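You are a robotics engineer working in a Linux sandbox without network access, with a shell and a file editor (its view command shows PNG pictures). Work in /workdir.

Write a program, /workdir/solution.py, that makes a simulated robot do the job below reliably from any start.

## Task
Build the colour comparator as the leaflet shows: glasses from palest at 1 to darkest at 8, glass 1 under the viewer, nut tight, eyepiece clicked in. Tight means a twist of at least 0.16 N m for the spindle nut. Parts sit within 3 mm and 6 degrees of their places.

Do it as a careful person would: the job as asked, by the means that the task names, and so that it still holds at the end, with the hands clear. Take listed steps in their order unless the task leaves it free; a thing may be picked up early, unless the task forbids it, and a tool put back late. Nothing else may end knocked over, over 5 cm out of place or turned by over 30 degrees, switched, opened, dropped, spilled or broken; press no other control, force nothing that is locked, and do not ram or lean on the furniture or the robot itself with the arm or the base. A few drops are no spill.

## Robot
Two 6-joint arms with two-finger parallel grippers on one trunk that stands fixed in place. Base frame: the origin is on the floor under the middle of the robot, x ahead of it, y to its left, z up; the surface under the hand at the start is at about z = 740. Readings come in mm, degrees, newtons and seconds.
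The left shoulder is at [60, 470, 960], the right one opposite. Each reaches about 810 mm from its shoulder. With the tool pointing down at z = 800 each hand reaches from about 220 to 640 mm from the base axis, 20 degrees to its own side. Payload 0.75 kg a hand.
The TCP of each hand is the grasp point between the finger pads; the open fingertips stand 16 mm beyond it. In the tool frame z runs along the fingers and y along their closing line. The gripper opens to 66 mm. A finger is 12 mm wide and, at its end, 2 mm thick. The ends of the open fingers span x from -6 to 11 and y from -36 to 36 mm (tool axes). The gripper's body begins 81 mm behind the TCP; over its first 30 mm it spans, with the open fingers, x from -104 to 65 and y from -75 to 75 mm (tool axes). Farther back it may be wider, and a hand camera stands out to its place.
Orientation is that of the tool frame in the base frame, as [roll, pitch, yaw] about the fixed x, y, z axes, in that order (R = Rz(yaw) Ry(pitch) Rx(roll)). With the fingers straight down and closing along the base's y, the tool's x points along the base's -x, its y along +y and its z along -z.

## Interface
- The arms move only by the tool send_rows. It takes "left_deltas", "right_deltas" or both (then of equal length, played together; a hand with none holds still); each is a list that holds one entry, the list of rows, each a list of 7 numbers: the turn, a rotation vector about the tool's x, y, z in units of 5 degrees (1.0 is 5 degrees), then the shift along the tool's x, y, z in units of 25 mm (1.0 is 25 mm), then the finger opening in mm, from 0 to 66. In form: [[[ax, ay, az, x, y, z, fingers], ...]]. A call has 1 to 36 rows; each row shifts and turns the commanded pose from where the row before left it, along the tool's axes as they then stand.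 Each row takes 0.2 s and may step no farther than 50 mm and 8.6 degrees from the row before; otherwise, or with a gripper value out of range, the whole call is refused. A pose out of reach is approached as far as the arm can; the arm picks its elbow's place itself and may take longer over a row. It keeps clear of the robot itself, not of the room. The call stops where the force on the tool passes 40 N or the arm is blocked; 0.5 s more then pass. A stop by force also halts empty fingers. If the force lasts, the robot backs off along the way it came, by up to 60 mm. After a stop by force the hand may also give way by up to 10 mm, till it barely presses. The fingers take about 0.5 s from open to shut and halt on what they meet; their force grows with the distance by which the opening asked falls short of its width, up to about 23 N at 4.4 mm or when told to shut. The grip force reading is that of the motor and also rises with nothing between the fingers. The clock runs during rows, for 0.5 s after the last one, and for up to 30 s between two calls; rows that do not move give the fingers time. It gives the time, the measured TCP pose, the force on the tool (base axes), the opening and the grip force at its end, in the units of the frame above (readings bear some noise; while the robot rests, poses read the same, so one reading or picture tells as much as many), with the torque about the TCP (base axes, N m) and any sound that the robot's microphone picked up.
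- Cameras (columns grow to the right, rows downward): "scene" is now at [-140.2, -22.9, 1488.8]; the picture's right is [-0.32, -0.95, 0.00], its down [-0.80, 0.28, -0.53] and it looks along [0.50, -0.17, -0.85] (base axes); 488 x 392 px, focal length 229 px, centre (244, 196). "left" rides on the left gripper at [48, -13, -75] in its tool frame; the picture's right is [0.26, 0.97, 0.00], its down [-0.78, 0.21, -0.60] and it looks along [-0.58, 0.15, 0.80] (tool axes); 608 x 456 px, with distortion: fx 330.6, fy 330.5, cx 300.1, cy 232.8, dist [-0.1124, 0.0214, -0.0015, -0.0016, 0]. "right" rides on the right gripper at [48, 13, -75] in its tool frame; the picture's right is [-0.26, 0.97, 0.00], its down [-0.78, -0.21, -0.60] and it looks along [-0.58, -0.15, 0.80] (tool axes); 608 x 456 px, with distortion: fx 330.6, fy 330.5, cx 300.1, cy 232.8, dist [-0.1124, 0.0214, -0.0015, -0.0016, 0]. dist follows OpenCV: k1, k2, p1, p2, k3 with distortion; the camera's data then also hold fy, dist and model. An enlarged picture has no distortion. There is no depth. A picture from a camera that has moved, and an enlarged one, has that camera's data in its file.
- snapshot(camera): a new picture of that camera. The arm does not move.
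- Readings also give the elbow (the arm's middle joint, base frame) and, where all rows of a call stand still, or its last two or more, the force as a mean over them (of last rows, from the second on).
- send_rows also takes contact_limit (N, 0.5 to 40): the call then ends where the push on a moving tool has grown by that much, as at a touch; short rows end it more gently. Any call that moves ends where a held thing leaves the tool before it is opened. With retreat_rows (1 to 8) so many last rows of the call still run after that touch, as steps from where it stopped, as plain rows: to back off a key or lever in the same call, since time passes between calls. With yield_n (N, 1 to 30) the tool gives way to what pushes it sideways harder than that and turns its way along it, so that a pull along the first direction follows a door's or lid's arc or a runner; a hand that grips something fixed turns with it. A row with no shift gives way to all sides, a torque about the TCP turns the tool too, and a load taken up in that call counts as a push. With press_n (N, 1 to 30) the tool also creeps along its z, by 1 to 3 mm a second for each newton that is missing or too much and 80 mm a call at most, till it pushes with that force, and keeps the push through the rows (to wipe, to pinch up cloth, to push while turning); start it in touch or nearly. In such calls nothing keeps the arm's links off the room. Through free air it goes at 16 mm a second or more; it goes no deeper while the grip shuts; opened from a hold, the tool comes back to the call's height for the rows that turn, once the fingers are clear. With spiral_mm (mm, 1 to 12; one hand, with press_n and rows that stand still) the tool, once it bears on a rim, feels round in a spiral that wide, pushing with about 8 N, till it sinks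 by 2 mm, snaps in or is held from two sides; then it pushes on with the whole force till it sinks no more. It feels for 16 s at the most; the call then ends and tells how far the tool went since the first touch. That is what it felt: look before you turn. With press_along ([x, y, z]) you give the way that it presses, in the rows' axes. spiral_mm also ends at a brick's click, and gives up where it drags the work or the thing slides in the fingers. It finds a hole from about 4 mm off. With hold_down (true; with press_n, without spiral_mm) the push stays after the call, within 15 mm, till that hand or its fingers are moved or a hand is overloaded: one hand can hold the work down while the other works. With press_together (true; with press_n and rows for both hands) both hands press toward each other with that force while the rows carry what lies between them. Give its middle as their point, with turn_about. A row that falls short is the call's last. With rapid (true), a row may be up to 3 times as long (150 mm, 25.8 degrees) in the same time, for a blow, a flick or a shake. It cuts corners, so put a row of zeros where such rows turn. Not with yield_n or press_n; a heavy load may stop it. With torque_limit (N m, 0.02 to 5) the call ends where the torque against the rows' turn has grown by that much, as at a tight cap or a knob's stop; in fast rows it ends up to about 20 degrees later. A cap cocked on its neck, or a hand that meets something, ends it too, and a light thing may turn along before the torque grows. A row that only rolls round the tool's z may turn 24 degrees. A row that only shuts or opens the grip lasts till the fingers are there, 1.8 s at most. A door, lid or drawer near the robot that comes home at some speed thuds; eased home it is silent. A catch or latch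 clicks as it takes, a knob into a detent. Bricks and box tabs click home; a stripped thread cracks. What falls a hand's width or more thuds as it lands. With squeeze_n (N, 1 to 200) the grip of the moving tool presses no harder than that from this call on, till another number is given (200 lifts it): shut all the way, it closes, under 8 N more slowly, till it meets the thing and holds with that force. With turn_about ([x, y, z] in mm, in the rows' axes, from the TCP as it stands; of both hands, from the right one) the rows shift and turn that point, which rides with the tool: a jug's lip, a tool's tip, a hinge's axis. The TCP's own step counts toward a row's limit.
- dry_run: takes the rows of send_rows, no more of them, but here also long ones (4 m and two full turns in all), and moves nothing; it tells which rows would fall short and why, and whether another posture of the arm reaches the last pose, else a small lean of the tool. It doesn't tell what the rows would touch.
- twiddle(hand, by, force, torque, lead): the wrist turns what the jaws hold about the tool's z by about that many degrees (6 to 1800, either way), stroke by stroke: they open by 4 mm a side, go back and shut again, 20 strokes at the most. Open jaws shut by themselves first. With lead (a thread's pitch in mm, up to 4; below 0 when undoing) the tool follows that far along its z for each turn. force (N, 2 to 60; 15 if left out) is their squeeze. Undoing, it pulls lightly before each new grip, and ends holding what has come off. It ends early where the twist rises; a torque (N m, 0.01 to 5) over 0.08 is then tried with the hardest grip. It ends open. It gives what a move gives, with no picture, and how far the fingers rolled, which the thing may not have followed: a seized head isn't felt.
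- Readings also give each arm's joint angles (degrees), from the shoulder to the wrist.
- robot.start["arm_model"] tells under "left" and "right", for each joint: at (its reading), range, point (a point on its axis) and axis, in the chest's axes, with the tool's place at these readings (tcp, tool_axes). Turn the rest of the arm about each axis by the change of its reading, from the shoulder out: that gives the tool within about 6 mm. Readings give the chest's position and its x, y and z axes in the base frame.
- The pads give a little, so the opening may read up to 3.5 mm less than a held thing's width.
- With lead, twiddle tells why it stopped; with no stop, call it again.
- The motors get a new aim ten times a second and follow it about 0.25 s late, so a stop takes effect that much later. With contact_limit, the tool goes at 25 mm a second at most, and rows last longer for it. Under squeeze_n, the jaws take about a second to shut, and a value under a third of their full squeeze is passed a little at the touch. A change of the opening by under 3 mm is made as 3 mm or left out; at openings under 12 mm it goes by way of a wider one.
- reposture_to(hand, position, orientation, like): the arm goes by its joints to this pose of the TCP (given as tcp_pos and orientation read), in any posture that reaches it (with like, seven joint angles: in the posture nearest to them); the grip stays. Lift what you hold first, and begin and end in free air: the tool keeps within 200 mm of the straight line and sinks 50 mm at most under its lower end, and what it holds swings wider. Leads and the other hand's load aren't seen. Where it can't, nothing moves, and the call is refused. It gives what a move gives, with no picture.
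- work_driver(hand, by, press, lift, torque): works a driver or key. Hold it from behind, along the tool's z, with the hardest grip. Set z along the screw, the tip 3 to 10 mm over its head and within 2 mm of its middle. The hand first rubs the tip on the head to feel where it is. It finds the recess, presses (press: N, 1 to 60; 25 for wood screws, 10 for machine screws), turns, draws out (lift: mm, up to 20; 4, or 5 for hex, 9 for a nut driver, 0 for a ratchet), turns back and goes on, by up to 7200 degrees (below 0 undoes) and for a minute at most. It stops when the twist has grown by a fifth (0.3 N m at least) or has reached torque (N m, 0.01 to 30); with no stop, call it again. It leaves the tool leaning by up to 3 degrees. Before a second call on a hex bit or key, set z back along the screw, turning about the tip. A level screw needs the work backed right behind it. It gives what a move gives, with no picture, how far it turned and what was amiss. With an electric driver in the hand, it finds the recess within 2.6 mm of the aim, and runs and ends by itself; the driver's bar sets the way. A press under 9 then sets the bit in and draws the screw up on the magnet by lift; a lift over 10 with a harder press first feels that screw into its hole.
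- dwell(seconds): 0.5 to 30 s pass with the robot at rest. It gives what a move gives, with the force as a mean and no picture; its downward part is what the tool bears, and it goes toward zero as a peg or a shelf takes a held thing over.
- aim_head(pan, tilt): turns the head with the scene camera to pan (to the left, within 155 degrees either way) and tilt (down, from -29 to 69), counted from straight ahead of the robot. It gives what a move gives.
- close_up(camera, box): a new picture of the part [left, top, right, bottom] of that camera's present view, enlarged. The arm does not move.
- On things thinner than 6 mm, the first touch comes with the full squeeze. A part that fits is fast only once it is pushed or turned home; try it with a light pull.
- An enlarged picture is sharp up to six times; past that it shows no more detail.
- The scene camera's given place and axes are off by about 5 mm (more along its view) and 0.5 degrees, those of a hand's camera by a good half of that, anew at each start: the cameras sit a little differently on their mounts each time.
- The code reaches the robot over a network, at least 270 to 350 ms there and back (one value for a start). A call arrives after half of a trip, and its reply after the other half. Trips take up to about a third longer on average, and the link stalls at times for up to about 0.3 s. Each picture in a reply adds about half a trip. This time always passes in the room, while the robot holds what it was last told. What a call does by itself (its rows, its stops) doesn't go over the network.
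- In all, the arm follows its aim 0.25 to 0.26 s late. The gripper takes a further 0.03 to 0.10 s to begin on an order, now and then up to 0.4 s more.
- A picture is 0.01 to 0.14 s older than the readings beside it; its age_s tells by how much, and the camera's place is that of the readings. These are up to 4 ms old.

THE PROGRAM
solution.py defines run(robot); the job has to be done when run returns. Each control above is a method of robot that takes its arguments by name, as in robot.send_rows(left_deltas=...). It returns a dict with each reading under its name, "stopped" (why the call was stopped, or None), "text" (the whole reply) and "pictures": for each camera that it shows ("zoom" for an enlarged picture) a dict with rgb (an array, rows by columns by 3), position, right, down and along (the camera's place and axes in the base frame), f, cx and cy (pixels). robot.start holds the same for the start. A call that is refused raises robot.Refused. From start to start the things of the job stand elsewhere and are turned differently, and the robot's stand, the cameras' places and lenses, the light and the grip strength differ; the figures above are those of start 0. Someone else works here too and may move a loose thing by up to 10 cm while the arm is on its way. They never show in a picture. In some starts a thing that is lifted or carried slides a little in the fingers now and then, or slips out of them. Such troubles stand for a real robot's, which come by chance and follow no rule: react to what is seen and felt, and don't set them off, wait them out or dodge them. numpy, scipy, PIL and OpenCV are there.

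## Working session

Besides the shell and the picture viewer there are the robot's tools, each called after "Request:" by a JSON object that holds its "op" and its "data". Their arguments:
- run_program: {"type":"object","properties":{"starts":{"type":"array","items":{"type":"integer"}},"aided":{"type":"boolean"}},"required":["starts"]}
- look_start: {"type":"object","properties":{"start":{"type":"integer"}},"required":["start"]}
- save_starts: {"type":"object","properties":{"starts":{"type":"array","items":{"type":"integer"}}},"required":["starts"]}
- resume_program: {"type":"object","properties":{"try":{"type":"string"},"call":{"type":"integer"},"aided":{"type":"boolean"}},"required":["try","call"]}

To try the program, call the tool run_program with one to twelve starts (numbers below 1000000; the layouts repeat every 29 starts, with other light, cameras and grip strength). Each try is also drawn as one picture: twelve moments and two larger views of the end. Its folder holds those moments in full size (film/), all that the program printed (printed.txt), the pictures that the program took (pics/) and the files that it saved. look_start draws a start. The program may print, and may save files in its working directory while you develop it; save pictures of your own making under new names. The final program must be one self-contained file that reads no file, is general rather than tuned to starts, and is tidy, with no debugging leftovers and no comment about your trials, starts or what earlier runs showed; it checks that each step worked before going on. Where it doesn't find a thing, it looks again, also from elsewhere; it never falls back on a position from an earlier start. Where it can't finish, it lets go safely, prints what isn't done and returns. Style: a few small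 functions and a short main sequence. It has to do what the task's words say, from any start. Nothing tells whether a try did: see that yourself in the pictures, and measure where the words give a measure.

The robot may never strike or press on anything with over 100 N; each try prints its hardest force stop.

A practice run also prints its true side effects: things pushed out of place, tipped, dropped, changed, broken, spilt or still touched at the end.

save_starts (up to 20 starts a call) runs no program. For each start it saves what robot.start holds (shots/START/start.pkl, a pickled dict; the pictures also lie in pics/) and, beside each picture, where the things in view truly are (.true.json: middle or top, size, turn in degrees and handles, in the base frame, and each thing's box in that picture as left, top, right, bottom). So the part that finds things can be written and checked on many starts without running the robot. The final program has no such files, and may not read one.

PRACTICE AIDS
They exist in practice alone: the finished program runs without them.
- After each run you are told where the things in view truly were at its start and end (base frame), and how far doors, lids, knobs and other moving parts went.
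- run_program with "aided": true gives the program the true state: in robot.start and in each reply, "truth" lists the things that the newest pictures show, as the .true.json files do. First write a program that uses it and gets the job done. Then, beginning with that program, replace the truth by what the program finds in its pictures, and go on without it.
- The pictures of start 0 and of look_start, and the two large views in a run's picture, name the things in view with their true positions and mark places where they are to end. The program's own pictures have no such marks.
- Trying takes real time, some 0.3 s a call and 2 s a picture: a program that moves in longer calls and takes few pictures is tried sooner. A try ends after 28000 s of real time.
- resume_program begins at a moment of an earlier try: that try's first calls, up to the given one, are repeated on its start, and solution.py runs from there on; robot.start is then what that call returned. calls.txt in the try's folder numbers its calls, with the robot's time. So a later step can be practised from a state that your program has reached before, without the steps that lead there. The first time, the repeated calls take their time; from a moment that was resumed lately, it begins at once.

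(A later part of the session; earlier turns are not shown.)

```bash
cd /workdir; cat runs/016_start2/out.txt
```

```text
right [36. 23. 84.  0. 73. 36.]
hover  [-0.2  2.  -0.6 -0.   0.1  0.1] [-1  1  1 -1 -1 -1]
low    [-0.4 -1.5  1.4  0.  -0.   0.1] [-1  1  1 -1 -1 -1]
fix    [ 1.4 -0.2  0.   0.5 -0.5  0.2] [ 0  0  1  1 -1 -1]
fix    [-0.6 -0.1 -1.6  0.7 -0.  -0.1] [0 0 1 1 1 1]
fix    [-1.6 -0.9 -1.1  0.5  0.3 -0.1] [ 0  0 -1 -1  1 -1]
down   [ 0.8  0.2  1.9  0.8 -0.4  0. ] [ 0  0  1 -1 -1 -1]
down   [ 2.1 -0.2  1.5  0.8 -1.2  0. ] [ 1  0  1 -1 -1  1]
down   [-1.8 -0.6 -2.2  0.   0.4 -0.2] [ 0  1 -1  1  1 -1]
up     [-0.6  0.4 -0.3 -0.3  1.2 -0.1] [ 0  0 -1 -1  1 -1]
right [ 10.  -9. 127.   0.  62. -80.]
hover  [ 0.   2.6  6.7  0.8 -0.7  0.3] [-1  1  1  1 -1 -1]
low    [ 2.4  0.5 -0.2  0.2 -0.3 -0.3] [-1  1  1 -1 -1  1]
fix    [ 0.1 -0.8 -0.5 -0.1  0.4  0.3] [ 0  0 -1 -1  1 -1]
fix    [-1.1 -0.8 -0.1 -0.1  0.8 -0.1] [ 0  0 -1  1  1  1]
fix    [ 0.8  1.2  1.3  0.4  0.6 -0.1] [ 0  0 -1  1 -1 -1]
down   [0.4 1.  0.8 0.5 0.  0.1] [ 0  0  1 -1 -1  1]
down   [ 0.5 -0.1  0.5  0.3 -0.8  0.1] [ 0  0  1 -1 -1  1]
down   [-0.7 -0.2 -1.1  0.2 -0.  -0.2] [ 0  1 -1  1  1  1]
up     [-0.5  0.1 -2.2  0.3  0.2 -0.2] [ 0 -1 -1  1  1 -1]
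right [42. 44. 47.  0. 88. 82.]
hover  [-0.   1.  12.3  0.4 -1.2  0.2] [ 1 -1  1 -1 -1  1]
low    [ -3.2  -1.9 -14.5  -0.9   1.1  -0.3] [-1  1  1  1 -1  1]
fix    [-0.9 -0.  -1.4 -0.8  1.1  0.1] [ 0  0 -1 -1  1 -1]
fix    [ 1.  -0.4  0.1 -1.   0.6  0.2] [ 0  0 -1 -1  1  1]
fix    [ 1.1  0.1  1.4 -0.8  0.6 -0.2] [ 0  0 -1  1  1  1]
down   [-0.5  0.9  3.  -0.6  0.9 -0.2] [ 0  0  1  1 -1 -1]
down   [-0.2 -0.  -2.8 -0.6  0.7  0.3] [ 0  0  1 -1 -1 -1]
down   [-0.2  0.2 -0.7 -0.6  0.7  0.1] [ 0  0  1 -1 -1  1]
up     [ 0.  -0.8 -8.4 -0.8  0.6 -0.2] [ 0 -1  1 -1 -1  1]
right [42. 51. 39. -5. 66. 13.]
hover  [ 1.6  2.   5.6  0.3 -0.4 -0.1] [-1 -1  1 -1 -1  1]
low    [ 0.6 -1.7 -2.6 -0.2  0.2 -0.1] [ 1  1  1 -1 -1  1]
fix    [ 1.3  0.6  1.7  0.3  0.2 -0. ] [ 0  0 -1  1  1 -1]
fix    [-1.4  0.5 -1.6  0.1  0.9  0.3] [ 0  0  1  1  1 -1]
fix    [-0.6 -1.   0.5 -0.4  0.6  0.3] [ 0  0 -1 -1  1  1]
down   [ 1.1  1.5  3.6  0.5 -0.  -0.2] [ 0  0  1  1 -1  1]
down   [-0.3  0.3 -0.1  0.2  0.2  0. ] [ 0  0  1 -1 -1 -1]
down   [-0.9  0.1  0.8  0.1  0.2  0.2] [ 0  0  1 -1 -1  1]
up     [-0.1 -1.4 -4.1 -0.4  0.1  0.1] [ 0  0 -1 -1  1  1]
right [ 27.   9. 105.   0.  66. 127.]
hover  [ 0.7 -3.5  0.4  0.7 -0.7 -0.2] [-1  1  1  1 -1  1]
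low    [ 0.9  0.6  1.7  0.   0.2 -0. ] [ 1  1  1 -1 -1  1]
fix    [ 0.5  0.7 -1.4  0.   0.2 -0. ] [ 0  0  1 -1 -1  1]
fix    [-0.4 -1.2 -1.4 -0.4  0.4 -0.1] [ 0  0 -1 -1  1  1]
fix    [-2.1  0.  -0.2 -0.5  0.9  0.1] [ 0  0 -1  1  1 -1]
down   [ 1.8  0.8  1.1  0.  -0.4  0.2] [ 0  0  1 -1 -1  1]
down   [-0.   0.7  1.1  0.1 -0.4 -0. ] [ 0  0  1  1 -1  1]
down   [ 0.2 -0.4 -0.5  0.3 -1.2 -0.1] [ 0  0  1 -1 -1  1]
up     [-2.  -0.2 -1.5 -0.3  0.4 -0.3] [ 0  0 -1  1  1 -1]
left [-36.  23.  84.   0.  73. -36.]
hover  [ 0.1 -0.9  0.2 -0.2  0.3  0. ] [ 1  1  1  0 -1  1]
low    [-0.3  0.  -0.3 -0.1  0.2  0. ] [-1  1  1  1 -1 -1]
fix    [ 0.5  1.1 -0.5  0.2  0.  -0. ] [ 0  0 -1  1  1 -1]
fix    [-0.   0.  -0.4 -0.1  0.2  0.1] [ 0  0 -1 -1  1  1]
fix    [-0.1 -0.1 -0.3 -0.2  0.2  0.1] [ 0  0 -1 -1  1  1]
down   [-0.5  0.   0.7 -0.3  0.  -0.1] [ 0  0  1  1 -1  1]
down   [ 0.6 -0.5  0.3 -0.6 -0.6 -0.2] [ 0  0  1  1 -1 -1]
down   [ 0.6 -0.6  0.7 -0.8 -0.9  0.2] [ 0  0  1  1 -1 -1]
up     [-2.   1.8 -3.3  0.1  0.2 -0.1] [ 0  0 -1  1  1  1]
left [-10.  -9. 127.   0.  62.  80.]
hover  [-2.5  0.9  3.5 -0.7 -0.9 -0.1] [ 1  1  1  1 -1  1]
low    [ 0.8 -1.2  0.3  0.   0.1 -0.1] [-1  1  1  1 -1 -1]
fix    [ 0.2 -0.4  0.3  0.1  0.2  0.1] [ 0  0  1  1  1 -1]
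fix    [0.  0.9 0.5 0.5 0.3 0.1] [ 0  0  1  1 -1  1]
fix    [ 0.1 -0.5  0.2  0.   0.2 -0. ] [ 0  0  1 -1 -1  1]
down   [ 0.2  0.3 -0.1  0.1 -0.5 -0.1] [ 0  0  1  1 -1 -1]
down   [ 0.5  0.1  0.8  0.  -1.   0.2] [ 0  0  1 -1 -1 -1]
down   [-1.2 -1.  -2.8 -0.1  0.2  0.3] [ 0  1 -1 -1  1  1]
up     [-1.3 -0.1  0.   0.2 -0.2 -0.5] [ 0 -1 -1  1  1  1]
left [-42.  44.  47.   0.  88. -82.]
hover  [ 3.8 -0.1  6.9 -0.  -0.4  0.2] [-1 -1  1 -1 -1 -1]
low    [-1.   0.5 -8.   0.3  0.7  0.1] [-1  1  1 -1 -1 -1]
fix    [ 0.  -0.  -0.3  0.4  0.6 -0.3] [ 0  0 -1  1  1  1]
fix    [ 0.5 -0.2  0.9  0.4  0.5 -0. ] [ 0  0 -1  1  1 -1]
fix    [ 0.1  0.2  0.1  0.5  0.7 -0. ] [ 0  0  1 -1 -1 -1]
down   [-0.4  0.6 -0.4  0.5  0.7 -0. ] [ 0  0  1 -1 -1 -1]
down   [ 0.1 -0.   1.4  0.4  0.5 -0. ] [ 0  0  1 -1 -1 -1]
down   [-1.2  0.5 -5.5  0.1  0.5 -0. ] [ 0  0  1 -1 -1 -1]
up     [-1.2  1.  -2.3  0.6  0.9 -0. ] [ 0  0 -1  1  1 -1]
left [-42.  51.  39.   5.  66. -13.]
hover  [ 0.1 -0.8 10.5 -0.6 -0.6  0.2] [ 1 -1  1  1 -1 -1]
low    [ 0.8  1.7 -3.5  0.1  0.1 -0.4] [ 1  1  1  1 -1 -1]
fix    [-0.2  1.  -1.3 -0.2  0.4 -0.2] [ 0  0 -1 -1  1 -1]
fix    [ 0.3  0.2  1.4 -0.5  0.5 -0.2] [ 0  0 -1 -1 -1  1]
fix    [ 1.4 -1.   1.7 -0.7  0.1 -0.2] [ 0  0  1 -1 -1  1]
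down   [ 0.5 -0.2  0.8 -0.5  0.3 -0.3] [ 0  0  1 -1 -1  1]
down   [-0.5  0.8 -0.6 -0.3  0.5 -0.3] [ 0  0  1 -1 -1 -1]
down   [ 0.4 -1.   2.  -0.8  0.2 -0.4] [ 0  0  1 -1 -1 -1]
up     [ 0.2  0.2  0.2 -0.4  0.4 -0.3] [ 0  0 -1  1  1  1]
left [ -27.    9.  105.    0.   66. -127.]
hover  [ 1.  -1.4  7.6 -0.8 -1.1 -0.1] [ 1  1  1 -1 -1 -1]
low    [-0.9  0.8 -0.2  0.  -0.2 -0.2] [ 1  1  1  1 -1 -1]
fix    [-1.   0.4 -0.3 -0.2 -0.1 -0.1] [ 0  0 -1 -1 -1 -1]
fix    [ 0.7  0.1  0.  -0.1 -0.5  0.2] [ 0  0 -1  1 -1 -1]
fix    [ 0.8 -0.7  0.2 -0.4 -0.5 -0.1] [ 0  0 -1 -1  1  1]
down   [ 0.2 -0.3  1.1 -0.4 -0.8 -0.2] [ 0  0  1  1 -1 -1]
down   [-1.1  0.4 -3.2 -0.   0.1  0. ] [ 0  1 -1  1  1 -1]
down   [-0.2  0.4  0.5  0.1  0.   0. ] [ 0  0 -1  1 -1 -1]
up     [-0.2  0.1 -2.7  0.2  0.4  0. ] [ 0 -1 -1 -1  1  1]
```

```bash
cd /workdir && ls && wc -l src/*.py
```

```text
__pycache__
an_c.py
an_j.py
an_j2.py
an_j3.py
an_k.py
an_l.py
an_s.py
dev.py
g_base.py
g_finger.py
g_parts.py
geo.py
montage.py
pics
runs
shots
solution.py
src
start0
tmp
vis.py
   10 src/00_head.py
  147 src/10_geometry.py
   61 src/15_parts.py
  128 src/20_arm.py
  136 src/30_view.py
   88 src/40_eye.py
  570 total
```

```bash
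cd /workdir && cat src/00_head.py src/10_geometry.py src/15_parts.py src/20_arm.py
```

```text
"""Builds the colour comparator with two soft arms, guided by model fits in the cameras' pictures."""
import itertools

import cv2
import numpy as np
from numpy.linalg import norm
from scipy.optimize import linear_sum_assignment
from scipy.spatial import ConvexHull
from scipy.spatial.transform import Rotation


# ---------------------------------------------------------------- poses and shapes

def pose(turn=np.eye(3), shift=(0, 0, 0)):
    matrix = np.eye(4)
    matrix[:3, :3], matrix[:3, 3] = turn, shift
    return matrix


def at(x=0, y=0, z=0, yaw=0):
    return pose(turn_by([0, 0, yaw]), [x, y, z])


def inverse(T):
    return pose(T[:3, :3].T, -T[:3, :3].T @ T[:3, 3])


def apply(T, points):
    return np.asarray(points, float) @ T[:3, :3].T + T[:3, 3]


def turn_by(degrees):
    return cv2.Rodrigues(np.radians(np.asarray(degrees, float)))[0]


def turn_of(R):
    return Rotation.from_matrix(R[:3, :3]).as_rotvec(degrees=True)


def nudged(T, step):
    """T shifted by step[:3] and turned about its own origin by step[3:], both in outer axes."""
    return pose(turn_by(step[3:]) @ T[:3, :3], T[:3, 3] + step[:3])


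def gap(goal, T):
    """The step with which nudged() takes T to goal."""
    return np.r_[goal[:3, 3] - T[:3, 3], turn_of(goal[:3, :3] @ T[:3, :3].T)]


def slopes(function, x):
    """How the pose that a function gives changes with each of its arguments."""
    T = function(x)
    return np.array([gap(function(x + 0.01 * axis), T) for axis in np.eye(len(x))]).T * 100


def yaw_of(T):
    return np.degrees(np.arctan2(T[1, 0], T[0, 0]))


def tilt_of(T):
    return np.degrees(np.arccos(np.clip(T[2, 2], -1, 1)))


def wrap(degrees):
    return (degrees + 180) % 360 - 180


def unit(vectors):
    return vectors / (norm(vectors, axis=-1, keepdims=True) + 1e-12)


class Solid:
    """A convex body, given by its corners."""

    def __init__(self, corners):
        self.corners = np.array(corners, float)
        self.faces = np.unique(ConvexHull(self.corners).equations.round(4), axis=0)
        self.middle = self.corners.mean(0)
        self.radius = norm(self.corners - self.middle, axis=1).max()

    def clearance(self, points):
        return (points @ self.faces[:, :3].T + self.faces[:, 3]).max(1)

    def hides(self, points, eye, margin):
        """Which of the points the body, grown by the margin, hides from the eye."""
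        start = points @ self.faces[:, :3].T + self.faces[:, 3] - margin
        slope = (eye - points) @ self.faces[:, :3].T
        cut = -start / np.where(np.abs(slope) < 1e-9, 1e-9, slope)
        enter = np.where(slope < 0, cut, 0).max(1)
        leave = np.where(slope < 0, 1, cut).min(1)
        return np.maximum(enter, 0) < np.minimum(leave, 1)


class Shape:
    """The edges by which a part is seen and the solids which it fills; z is its axis."""

    def __init__(self):
        self.points, self.ways, self.inward = np.zeros((3, 0, 3))
        self.rounds, self.solids = [], []

    def add(self, points, ways, inward=None):
        self.points = np.vstack([self.points, points])
        self.ways = np.vstack([self.ways, ways])
        self.inward = np.vstack([self.inward, 0 * points if inward is None else inward])
        return self

    def ring(self, r, z, x=0, y=0, sunk=False):
        """A circular edge; of one sunk in a hole only the half far from the eye is used."""
        a = np.linspace(0, 2 * np.pi, int(16 + 1.6 * r), endpoint=False)
        out = np.c_[np.cos(a), np.sin(a), 0 * a]
        return self.add(out * r + [x, y, z], np.cross([0, 0, 1], out), -out if sunk else None)

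    def line(self, a, b):
        return self.add(*line_samples(np.array(a, float), np.array(b, float)))

    def drum(self, r, z0, z1, x=0, y=0, rims=(0, 1), sides=True):
        """An upright cylinder."""
        a = np.linspace(0, 2 * np.pi, 24, endpoint=False)
        self.solids.append(Solid([[x + r * np.cos(t), y + r * np.sin(t), z] for t in a for z in (z0, z1)]))
        for rim in rims:
            self.ring(r, (z0, z1)[rim], x, y)
        if sides:
            self.rounds.append((r, z0, z1, x, y))
        return self

    def block(self, x, y, z, edges=True):
        corners = np.array(list(itertools.product(x, y, z)), float)
        self.solids.append(Solid(corners))
        for a, b in itertools.combinations(corners, 2):
            if edges and np.count_nonzero(a - b) == 1:
                self.line(a, b)
        return self

    def outline(self, eye):
        """Points and directions of the edges that show to an eye, all in the part's frame."""
        points, ways = [self.points], [self.ways]
        for r, z0, z1, x, y in self.rounds:
            bearing = np.arctan2(eye[1] - y, eye[0] - x)
            spread = np.arccos(min(1, r / np.hypot(eye[0] - x, eye[1] - y)))
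            for a in (bearing - spread, bearing + spread) if spread > 0.3 else ():
                foot = np.array([x + r * np.cos(a), y + r * np.sin(a), z0])
                more = line_samples(foot, foot + [0, 0, z1 - z0])
                points.append(more[0]), ways.append(more[1])
        points, ways = np.vstack(points), np.vstack(ways)
        hidden = np.zeros(len(points), bool)
        for solid in self.solids:
            hidden |= solid.hides(points, eye, -0.3)
        sunk = np.flatnonzero(self.inward.any(1))
        hidden[sunk] = np.sum(self.inward[sunk] * (eye - points[sunk]), axis=1) < 0
        return points[~hidden], ways[~hidden]


def line_samples(a, b):
    count = int(5 + norm(b - a) / 4)
    share = (np.arange(count)[:, None] + 0.5) / count
    return a + share * (b - a), np.tile(unit(b - a), (count, 1))



# ---------------------------------------------------------------- the parts, in millimetres from the middle of their foot

TABLE = 740
CUPS = [at(yaw=-45 * k) @ at(42, 0, 4.85) for k in range(8)]


def base_shape():
    shape = Shape().block((-105, 105), (-66, 66), (0, 34))
    shape.drum(12, 34, 44, -40, rims=[1]).drum(4, 44, 87, -40, rims=[]).ring(2.8, 88, -40)
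    shape.drum(4, 34, 102.5, 88, rims=[]).ring(2.5, 104, 88)
    return shape.ring(16.2, 34, 2).ring(17.2, 34, 52)


def wheel_shape():
    shape = Shape().drum(58, 0, 4, rims=[1], sides=False).drum(12, 4, 19, rims=[1]).ring(4.4, 19)
    for cup in CUPS:
        shape.drum(13.55, 4, 10.6, *cup[:2, 3], rims=[1], sides=False).ring(7.5, 4.85, *cup[:2, 3], sunk=True)
    return shape


class Part:
    """A part and where it is; it is gripped with the fingertips at the height grip, where it is 2 * radius wide."""

    def __init__(self, name, shape, radius, grip, lean=20):
        self.name, self.shape, self.radius, self.grip, self.lean = name, shape, radius, grip, lean
        self.height = max(solid.corners[:, 2].max() for solid in shape.solids)
        self.span = max(norm(solid.corners[:, :2], axis=1).max() for solid in shape.solids)
        self.pose = None


def make_parts():
    parts = [Part("base", base_shape(), 12, 35.5),
             Part("filter", Shape().drum(15, 0, 13), 15, 5.5),
             Part("wheel", wheel_shape(), 12, 7),
             Part("cover", Shape().drum(56, 0, 2, rims=[1], sides=False).drum(12, 2, 16, rims=[1]), 12, 5),
             Part("nut", Shape().drum(14, 0, 15).ring(4.5, 15), 14, 3),
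             Part("cell", Shape().drum(15, 0, 65).drum(16.5, 65, 75), 16.5, 64),
             Part("shield", Shape().drum(20.5, 0, 70).ring(17.5, 70), 20.5, 52),
             Part("viewer", Shape().block((-55.5, 55.5), (-26, 26), (0, 26)).ring(11.5, 26, -6.5), 26, 8),
             Part("eyepiece", Shape().drum(11, 0, 10).drum(13.5, 10, 33).drum(15, 33, 41), 13.5, 20)]
    parts += [Part(name, Shape().drum(10, 0, 14), 10, 5.5)
              for name in ("white", "cream", "yellow", "gold", "orange", "red", "brown", "black")]
    return {part.name: part for part in parts}


def finger_solids(opening):
    """The two fingers in the tool frame."""
    sections = [(16, -2.2, 7.8, 0, 1.5), (-25, -15.1, 16.7, 3.2, 18.5), (-43, -21, 30, 4.5, 22), (-60, -25, 30, 5, 23)]
    return [Solid([(x, side * (opening / 2 + y), z) for z, *edges in sections[a:b] for x in edges[:2] for y in edges[2:]])
            for side in (1, -1) for a, b in ((0, 2), (1, 4))]


def fingertip_shape(opening):
    shape = Shape()
    for side in (1, -1):
        corners = np.array([(-12, 2.4, -15), (-2.2, 0, 16), (7.8, 0, 16), (7.8, 1.45, 16), (14.5, 14.4, -15)])
        corners = (corners + [0, opening / 2, 0]) * [1, side, 1]
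        shape.line(*corners[:2]).line(*corners[1:3]).line(*corners[3:])
    return shape


# ---------------------------------------------------------------- the arms

DOWN = np.diag([-1.0, 1, -1])
AXES = np.eye(3)[[2, 1, 1, 2, 1, 2]]
LINKS = np.array([[0, 0, 0], [59.55, 0, 300], [0, 0, 0], [0, 0, 300], [0, 0, 0], [0, 0, 199.75]])
JOINT_RANGE = np.array([[-150, -60, 30, -110, 15, -165], [150, 66, 165, 110, 120, 165]])
SAG = np.array([0, -0.25, -0.1, 0, 0, 0])
FRICTION = np.array([0.08, 0.85, 0.2, 0.1, 0.1, 0.1])


def forward(shoulder, joints):
    R, place = np.eye(3), np.array(shoulder, float)
    for axis, angle, link in zip(AXES, joints, LINKS):
        R = R @ turn_by(axis * angle)
        place = place + R @ link
    return pose(R, place)


def backward(shoulder, T):
    """The joint angles for a hand pose; out of reach, the arm comes out stretched."""
    wrist = T[:3, 3] - LINKS[5, 2] * T[:3, 2] - shoulder
    upper, fore, crank = norm(LINKS[1]), LINKS[3, 2], np.arctan2(LINKS[1, 0], LINKS[1, 2])
    bend = np.arccos(np.clip((wrist @ wrist - upper ** 2 - fore ** 2) / (2 * upper * fore), -1, 1))
    lift = np.arctan2(np.hypot(*wrist[:2]), wrist[2]) - np.arctan2(fore * np.sin(bend), upper + fore * np.cos(bend))
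    arm = np.degrees([np.arctan2(wrist[1], wrist[0]), lift - crank, bend + crank])
    R = (turn_by([0, 0, arm[0]]) @ turn_by([0, arm[1] + arm[2], 0])).T @ T[:3, :3]
    return np.r_[arm, np.degrees([np.arctan2(R[1, 2], R[0, 2]), np.arccos(min(R[2, 2], 1)), np.arctan2(R[2, 1], -R[2, 0])])]


class Arm:
    """One arm, moved by its true pose: it allows for the joints' friction and for their errors of reading."""

    def __init__(self, robot, side):
        self.robot, self.side = robot, side
        model = robot.start["arm_model"][side]
        self.shoulder = np.array(model["point"][1]) + robot.start["chest position"]
        self.read(robot.start)
        self.opening, self.aim, self.way = 66, self.joints + SAG, np.zeros(6)
        self.offsets = np.zeros(6)
        self.held, self.hold = None, None

    def read(self, reply):
        turn = Rotation.from_euler("xyz", reply[self.side + "_orientation"], degrees=True).as_matrix()
        self.joints = backward(self.shoulder, pose(turn, reply[self.side + "_tcp_pos"]))
        self.width = reply[self.side + "_width"]
        return reply

    @property
    def hand(self):
        return forward(self.shoulder, self.joints + self.offsets)

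    def reaches(self, T):
        joints = backward(self.shoulder, T)
        return np.all((JOINT_RANGE[0] < joints) & (joints < JOINT_RANGE[1]))

    def send(self, aims, **options):
        """Plays joint aims as rows; gives the last reply."""
        for first in range(0, len(aims), 36):
            poses = [forward(self.shoulder, aim) for aim in [self.aim, *aims[first:first + 36]]]
            steps = [inverse(a) @ b for a, b in zip(poses, poses[1:])]
            rows = [[*(turn_of(step) / 5).tolist(), *(step[:3, 3] / 25).tolist(), self.opening] for step in steps]
            reply = self.read(self.robot.send_rows(**{self.side + "_deltas": [rows]}, **options))
            self.aim = aims[first:first + 36][-1]
            if reply["stopped"]:
                self.aim = self.joints + SAG
                break
        return reply

    def follow(self, path, rest=0, touching=False):
        """Goes through true joint angles, each joint aimed ahead by its friction, and then rests for some rows."""
        path, aims = np.array([self.joints, *(np.array(path) - self.offsets)]), []
        idle = np.ptp(path, axis=0) < [1e-6, 0.3, -1, -1, -1, -1]
        for here, there in zip(path, path[1:]):
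            way = np.where(np.abs(there - here) > 0.02, np.sign(there - here), self.way) * ~idle
            if way[1] != self.way[1]:
                aims.append(here + SAG + way * FRICTION)
            aims.append(there + SAG + way * FRICTION)
            self.way = way
        stopped = self.send(self.spaced(aims) + aims[-1:] * rest)["stopped"]
        if not touching and not stopped:
            self.aim = self.joints + SAG + self.way * FRICTION
        return not stopped

    def spaced(self, aims):
        """The same aims, with more between those that are too far apart for a row."""
        rows = []
        for a, b in zip([self.aim, *aims], aims):
            step = gap(forward(self.shoulder, b), forward(self.shoulder, a))
            rows += list(np.linspace(a, b, 2 + int(max(norm(step[:3]) / 45, norm(step[3:]) / 8)))[1:])
        return rows

    def line(self, start, goal, stride):
        """Joint angles along a straight line; the hand turns as the joints would take it."""
        a, b = backward(self.shoulder, start), backward(self.shoulder, goal)
        count = 1 + int(max(norm(goal[:3, 3] - start[:3, 3]) / stride, np.abs(b - a).max() / 7.5))
        return [backward(self.shoulder, pose(forward(self.shoulder, a + share * (b - a))[:3, :3],
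                                             start[:3, 3] + share * (goal - start)[:3, 3]))
                for share in np.arange(1, count + 1) / count]

    def move(self, *goals, stride=36, rest=1, touching=False):
        legs = zip([self.hand, *goals], goals)
        return self.follow([joints for a, b in legs for joints in self.line(a, b, stride)], rest, touching)

    def correct(self, goal, touching=False):
        """A short step to the goal. The two coarse joints at the shoulder rest, if that tilts the hand only a little."""
        joints, weights = self.joints + self.offsets, np.array([10, 10, 10, 1, 1, 1])
        J = weights[:, None] * slopes(lambda q: forward(self.shoulder, q), joints)
        error = weights * gap(goal, self.hand)
        for moving in ([0, 0, 1, 1, 1, 1], [1, 0, 1, 1, 1, 1], [0, 1, 1, 1, 1, 1], [1] * 6):
            step = np.linalg.lstsq(J * moving, error, rcond=None)[0]
            if norm(J @ step - error) < 1.2:
                break
        return self.follow([joints + step], 0, touching)

    def settle(self, goal, level=0.6, height=1.2):
        """Corrects the hand's place till it lies within these distances of the goal; tells whether it came near."""
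        for _ in range(6):
            error = gap(goal, self.hand)
            if norm(error[:2]) < level and abs(error[2]) < height and norm(error[3:]) < 1.2:
                break
            self.correct(goal)
        return norm(gap(goal, self.hand)[:3]) < 2 + height + level

    def grip(self, opening, **options):
        self.opening = float(np.clip(opening, 0, 66))
        self.send([self.aim], **options)
```

```bash
cd /workdir && cat src/30_view.py src/40_eye.py vis.py
```

```text
# ---------------------------------------------------------------- fitting shapes to pictures

def camera_pose(picture):
    axes = np.array([picture["right"], picture["down"], picture["along"]]).T
    return pose(Rotation.from_matrix(axes).as_matrix(), picture["position"])


class View:
    """An undistorted picture, the pose of its camera and the bodies that may hide things in it."""

    def __init__(self, picture, camera, screens=()):
        self.rgb, self.f = picture["rgb"], picture["f"]
        self.centre = np.array([picture["cx"], picture["cy"]]) - 0.5
        self.size = np.array(self.rgb.shape[1::-1])
        self.camera, self.screens = camera, list(screens)
        self.tone = cv2.GaussianBlur(np.sqrt(self.rgb.astype(np.float32) + 4), (0, 0), 0.8)
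        self.fields = {}

    def pixels(self, points):
        local = apply(inverse(self.camera), points)
        return self.f * local[..., :2] / np.maximum(local[..., 2:], 1) + self.centre

    def on_plane(self, pixels, z):
        rays = np.c_[(np.atleast_2d(pixels) - self.centre) / self.f, np.ones(len(np.atleast_2d(pixels)))]
        rays, eye = rays @ self.camera[:3, :3].T, self.camera[:3, 3]
        return eye + rays * (z - eye[2]) / rays[:, 2:]

    def scale(self, T):
        """Pixels to the millimetre at that place."""
        return self.f / max(20, apply(inverse(self.camera), T[:3, 3])[2])

    def shows(self, points):
        pixels = self.pixels(points)
        seen = np.all((pixels > 3) & (pixels < self.size - 4), axis=1)
        for solid, T in self.screens:
            back = inverse(T)
            if seen.any():
                seen[seen] = ~solid.hides(apply(back, points[seen]), apply(back, self.camera[:3, 3]), 0.7)
        return seen

    def outline(self, shape, T):
        """The part's edge points that should show: their places, pixels and normals in the picture."""
        points, ways = shape.outline(apply(inverse(T), self.camera[:3, 3]))
        points, ways = apply(T, points), ways @ T[:3, :3].T
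        seen = self.shows(points)
        points, ways = points[seen], ways[seen]
        pixels = self.pixels(points)
        along = unit(self.pixels(points + 0.01 * ways) - pixels)
        return points, pixels, along[:, ::-1] * [1, -1]

    def field(self, shrink):
        """Each pixel's edge direction as a doubled angle, of length 1 at any clear edge."""
        if shrink not in self.fields:
            small = cv2.resize(self.tone, None, fx=1 / shrink, fy=1 / shrink, interpolation=cv2.INTER_AREA)
            dx, dy = (cv2.Sobel(small, -1, i, 1 - i) / 8 for i in (1, 0))
            xx, yy, xy = (cv2.GaussianBlur((a * b).sum(2), (0, 0), 0.8) for a, b in ((dx, dx), (dy, dy), (dx, dy)))
            self.fields[shrink] = np.dstack([xx - yy, 2 * xy]) / (xx + yy + 0.06)[..., None]
        return self.fields[shrink]

    def search(self, shape, starts, reach, step, keep=3):
        """The poses, shifted level by up to reach from one of the starts, whose outlines match best."""
        line = np.arange(-(reach // step), reach // step + 1) * step
        shifts = np.array([(x, y, 0) for x in line for y in line if np.hypot(x, y) <= reach + 1e-6])
        shrink = max(1, round(step * self.scale(starts[0]) / 1.5))
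        field, found = self.field(shrink), []
        for T in starts:
            points, _, normals = self.outline(shape, T)
            if len(points) < 12:
                continue
            some = np.linspace(0, len(points) - 1, min(len(points), 130)).astype(int)
            doubled = np.c_[normals[some, 0] ** 2 - normals[some, 1] ** 2, 2 * normals[some].prod(1)]
            spots = ((self.pixels(points[some] + shifts[:, None]) + 0.5) / shrink - 0.5).astype(np.float32)
            scores = np.einsum("knc,nc->k", cv2.remap(field, spots, None, cv2.INTER_LINEAR), doubled) / len(some)
            for _ in range(keep):
                best = scores.argmax()
                found.append((scores[best], at(*shifts[best]) @ T))
                scores[norm(shifts - shifts[best], axis=1) < 2.1 * step] = -1
        return [T for _, T in sorted(found, key=lambda item: -item[0])[:keep]]

    def edges(self, pixels, normals, reach):
        """How far along each normal the likeliest edge lies, and whether there is one."""
        steps = np.arange(-reach - 2, reach + 2.01, 0.5)
        spots = pixels[:, None] + steps[:, None] * normals[:, None]
        aside = normals[:, None, ::-1] * [1, -1]
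        profile = sum(cv2.remap(self.tone, (spots + k * aside).astype(np.float32), None, cv2.INTER_CUBIC,
                                borderMode=cv2.BORDER_REPLICATE) for k in (-1.5, 0, 1.5)) / 3
        slope = norm(profile[:, 2:] - profile[:, :-2], axis=2)
        before, here, after = slope[:, :-2], slope[:, 1:-1], slope[:, 2:]
        steps = steps[2:-2]
        peaks = (here >= before) & (here > after) & (here > 0.09) & (here > 0.12 * here.max(1, keepdims=True))
        worth = peaks * np.sqrt(here) * np.exp(-0.5 * (steps / (0.6 * reach)) ** 2)
        best = np.arange(len(pixels)), worth.argmax(1)
        bend = np.minimum(before[best] - 2 * here[best] + after[best], -1e-6)
        return steps[best[1]] + 0.25 * (before[best] - after[best]) / bend, worth.max(1) > 0

    def refine(self, shape, T, expected, spread, reach):
        """Pulls the outline onto the picture's edges; spread is the covariance about the expected pose.

        Gives the pose, the share of the outline that lies on edges, and the picture's information matrix."""
        stiffness, scale = np.linalg.inv(spread), self.scale(T)
        finest = max(1.5, 0.3 * scale)
        share, information = 0, np.zeros((6, 6))
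        for span in np.geomspace(max(reach * scale, finest), finest, 5).tolist() + [finest]:
            points, pixels, normals = self.outline(shape, T)
            if len(points) < 12:
                return T, 0, np.zeros((6, 6))
            offsets, found = self.edges(pixels, normals, span)
            pull = np.stack([np.sum((self.pixels(points + 0.01 * axis) - pixels) * normals, 1) * 100
                             for axis in np.eye(3)], 1)
            J = np.c_[pull, np.radians(np.cross(points - T[:3, 3], pull))]
            step, drift = np.zeros(6), gap(expected, T)
            for _ in range(5):
                weights = found / (1 + ((offsets - J @ step) / (0.3 * span)) ** 2) / (0.5 * span + 0.5) ** 2
                information = (J.T * weights) @ J
                step = np.linalg.solve(information + stiffness, (J.T * weights) @ offsets + stiffness @ drift)
            T, share = nudged(T, step), np.mean(found & (np.abs(offsets - J @ step) < 0.55 * finest))
        return T, share, information

    def fit(self, shape, expected, spread):
        """Searches round the expected pose, as far as the spread allows; gives what refine() gives for the best match."""
        deviation = np.sqrt(np.diag(spread))
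        reach = 1.5 + 3 * deviation[:2].max()
        step = np.clip(reach / 7, 0.8, 3)
        blur = deviation[2:] * np.r_[0.5, np.radians(norm(shape.points, axis=1).mean()) * np.array([0.7, 0.7, 1.5])]
        draws = np.random.default_rng(0).multivariate_normal(np.zeros(6), spread, min(80, int(np.prod(1 + 2 * blur / step))))
        starts = [expected] + [nudged(expected, draw * [0, 0, 1, 1, 1, 1]) for draw in draws[1:]]
        tries = [self.refine(shape, T, expected, spread, 1.5 * step)
                 for T in self.search(shape, starts, reach, step, 3 + len(starts) // 12)]
        return max(tries, key=lambda found: found[1], default=(expected, 0, np.zeros((6, 6))))

    def colour(self, points):
        """The median colour at those of the points that show, or None."""
        pixels = self.pixels(points[self.shows(points)]).round().astype(int)
        return np.median(self.rgb[pixels[:, 1], pixels[:, 0]], axis=0) if len(pixels) > 3 else None



# ---------------------------------------------------------------- the hands' cameras

def variances(*deviations):
    return np.diag(np.square(np.hstack(deviations), dtype=float))


class Eye:
    """A hand's camera, with a Kalman filter over the joints' errors, the camera's mount and the part last seen."""

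    def __init__(self, robot, arm):
        self.robot, self.arm = robot, arm
        self.lens = robot.start["pictures"][arm.side]
        self.mount = self.given_mount = inverse(arm.hand) @ camera_pose(self.lens)
        self.restart()

    def restart(self):
        """Forgets all; of the joints' errors it is only known that they shift the fingertips little."""
        arm = self.arm
        arm.offsets, self.mount, self.target, self.joints = np.zeros(6), self.given_mount, None, arm.joints
        usual = backward(arm.shoulder, pose(DOWN, [400, 0.4 * arm.shoulder[1], 880]))
        shift = slopes(lambda q: forward(arm.shoulder, q), usual)[:3] / 5
        self.spread = variances(np.ones(6), [3.5] * 3, [0.35] * 3, np.ones(6))
        self.spread[:6, :6] = np.linalg.inv(np.linalg.inv(variances(1.5, 1.5, 1.5, 3, 2, 3.5)) + shift.T @ shift)

    def box_round(self, points):
        """The part of the picture that holds these points."""
        local = apply(inverse(self.arm.hand @ self.mount), points)
        rays = np.clip(local[:, :2] / np.maximum(local[:, 2:], 10), -1.2, 1.2)
        rays *= 1 + self.lens["dist"][0] * np.sum(rays ** 2, axis=1, keepdims=True)
        size = np.array(self.lens["rgb"].shape[1::-1])
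        pixels = np.clip(self.lens["f"] * rays + [self.lens["cx"], self.lens["cy"]], 0, size)
        half = size / 2 * np.clip((np.ptp(pixels, axis=0) / size).max(), 0.2, 1)
        middle = np.clip((pixels.min(0) + pixels.max(0)) / 2, half, size - half)
        return np.r_[middle - half, middle + half].round().astype(int).tolist()

    def view(self, points, screens=()):
        """A close-up of these points, with the fingers and the given bodies as things that may hide them."""
        arm = self.arm
        picture = self.robot.close_up(camera=arm.side, box=self.box_round(points))["pictures"]["zoom"]
        arm.joints = backward(arm.shoulder, camera_pose(picture) @ inverse(self.given_mount))
        fingers = [(solid, arm.hand) for solid in finger_solids(arm.width)]
        return View(picture, arm.hand @ self.mount, fingers + list(screens))

    def find_fingertips(self):
        """Learns from the open fingers how the camera sits on the hand."""
        shape = fingertip_shape(self.arm.width)
        view = self.view(apply(self.arm.hand, 1.4 * shape.points))
        view.camera, view.screens = self.mount, []
        T, share, information = view.fit(shape, np.eye(4), self.spread[6:12, 6:12])
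        if share > 0.75:
            self.mount = inverse(T) @ self.mount
            self.spread[6:12, 6:12] = np.linalg.inv(np.linalg.inv(self.spread[6:12, 6:12]) + information)
            self.spread[6:9, 6:9] += variances([0.3] * 3)
        return share > 0.75

    def attend(self, part, doubt):
        """Takes the part as the filter's target, whose pose is known with the covariance doubt."""
        self.target = part
        self.spread[12:], self.spread[:, 12:] = 0, 0
        self.spread[12:, 12:] = doubt

    def observe(self, view, least=0.6):
        """Fits the target in the view and, if enough of its outline is found, corrects the filter."""
        arm, part = self.arm, self.target
        self.spread[:6, :6] += variances(np.abs(arm.joints - self.joints) * [0.002, 0.005, 0.005, 0.003, 0.003, 0.001])
        self.joints = arm.joints

        def seeming(change):
            camera = forward(arm.shoulder, arm.joints + arm.offsets + change[:6]) @ nudged(np.eye(4), change[6:12])
            return view.camera @ inverse(camera @ self.mount) @ nudged(part.pose, change[12:])

        H = slopes(seeming, np.zeros(18))
        ray = (part.pose - view.camera)[:3, 3] * (0.002 + 0.1 / part.span)
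        spread = H @ self.spread @ H.T + variances([0.2] * 3, [0.1 + 10 / part.span] * 3)
        spread[:3, :3] += np.outer(ray, ray)
        T, share, information = view.fit(part.shape, part.pose, spread)
        if share < least:
            return False
        gain = self.spread @ H.T @ np.linalg.inv(spread)
        change = gain @ gap(T, part.pose)
        self.spread -= gain @ (spread - np.linalg.inv(np.linalg.inv(spread) + information)) @ gain.T
        arm.offsets = arm.offsets + change[:6]
        self.mount = nudged(np.eye(4), change[6:12]) @ self.mount
        part.pose = nudged(part.pose, change[12:])
        view.camera = arm.hand @ self.mount
        return True
"""dev: load the src parts into one namespace + drawing helpers"""
import glob,pickle,sys,os
_ns=globals()
for _f in sorted(glob.glob('/workdir/src/*.py')): exec(compile(open(_f).read(),_f,'exec'),_ns)
np.set_printoptions(precision=2,suppress=True,linewidth=170)
def undist(p):
    if 'dist' not in p: return p
    K=np.array([[p['f'],0,p['cx']-.5],[0,p['fy'],p['cy']-.5],[0,0,1]]); K2=K.copy(); K2[1,1]=p['f']
    q=dict(p,rgb=cv2.undistort(p['rgb'],K,np.array(p['dist'],float),None,K2)); del q['dist']; return q
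def overlay(view,items,img=None,scale=1,text=''):
    if img is None: img=cv2.resize(view.rgb[:,:,::-1],None,fx=scale,fy=scale,interpolation=cv2.INTER_CUBIC)
    for k,(shape,T) in enumerate(items):
        _,px,_=view.outline(shape,T)
        for u in px: cv2.circle(img,tuple(int(round(v)) for v in (u+.5)*scale-.5),1,[(0,255,0),(255,0,255),(0,255,255)][k%3],-1)
    if text: cv2.putText(img,text,(3,30),0,.5,(0,0,255),1)
    return img
def grid(ims,cols,fn='/workdir/tmp/m.png',scale=1):
    h=max(i.shape[0] for i in ims); w=max(i.shape[1] for i in ims); rows=(len(ims)+cols-1)//cols
    M=np.zeros((rows*h,cols*w,3),np.uint8)
    for k,i in enumerate(ims): M[(k//cols)*h:(k//cols)*h+i.shape[0],(k%cols)*w:(k%cols)*w+i.shape[1]]=i
    if scale!=1: M=cv2.resize(M,None,fx=scale,fy=scale,interpolation=cv2.INTER_AREA)
    cv2.imwrite(fn,M)
def readpose(r,h): return pose(Rotation.from_euler('xyz',r[h+'_orientation'],degrees=True).as_matrix(), r[h+'_tcp_pos'])
NAMES={'comparator base':'base','daylight filter':'filter','colour wheel':'wheel','wheel cover':'cover','sample cell':'cell','light shield':'shield','prism viewer':'viewer','spindle nut':'nut','eyepiece':'eyepiece'}
def short(n): return NAMES.get(n, n.split()[0] if 'glass' in n else None)
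def true_pose(t,part):
    if abs(t['tilt'])>45: return at(*t['centre'],t['yaw'])@pose(turn_by([0,t['tilt'],0]))@at(z=-part.height/2)
    return at(*t['centre'][:2],t['foot_top_z'][0],t['yaw'])
def trace_fits(folder='.',save=True,log=print):
    """logs every View.fit and saves an overlay"""
    orig=View.fit; n=[0]
    def fit(self,shape,expected,spread):
        import time; t=time.process_time(); T,share,I=orig(self,shape,expected,spread); n[0]+=1
        log('  fit%03d share %.2f n %d'%(n[0],share,len(self.outline(shape,T)[0])),'inn',gap(T,expected).round(1),'sd',np.sqrt(np.diag(spread)).round(1),'%.1fs'%(time.process_time()-t))
        if save: cv2.imwrite(f'{folder}/fit{n[0]:03d}.jpg',overlay(self,[(shape,T)],text='%d %.2f'%(n[0],share)))
        return T,share,I
    View.fit=fit
```

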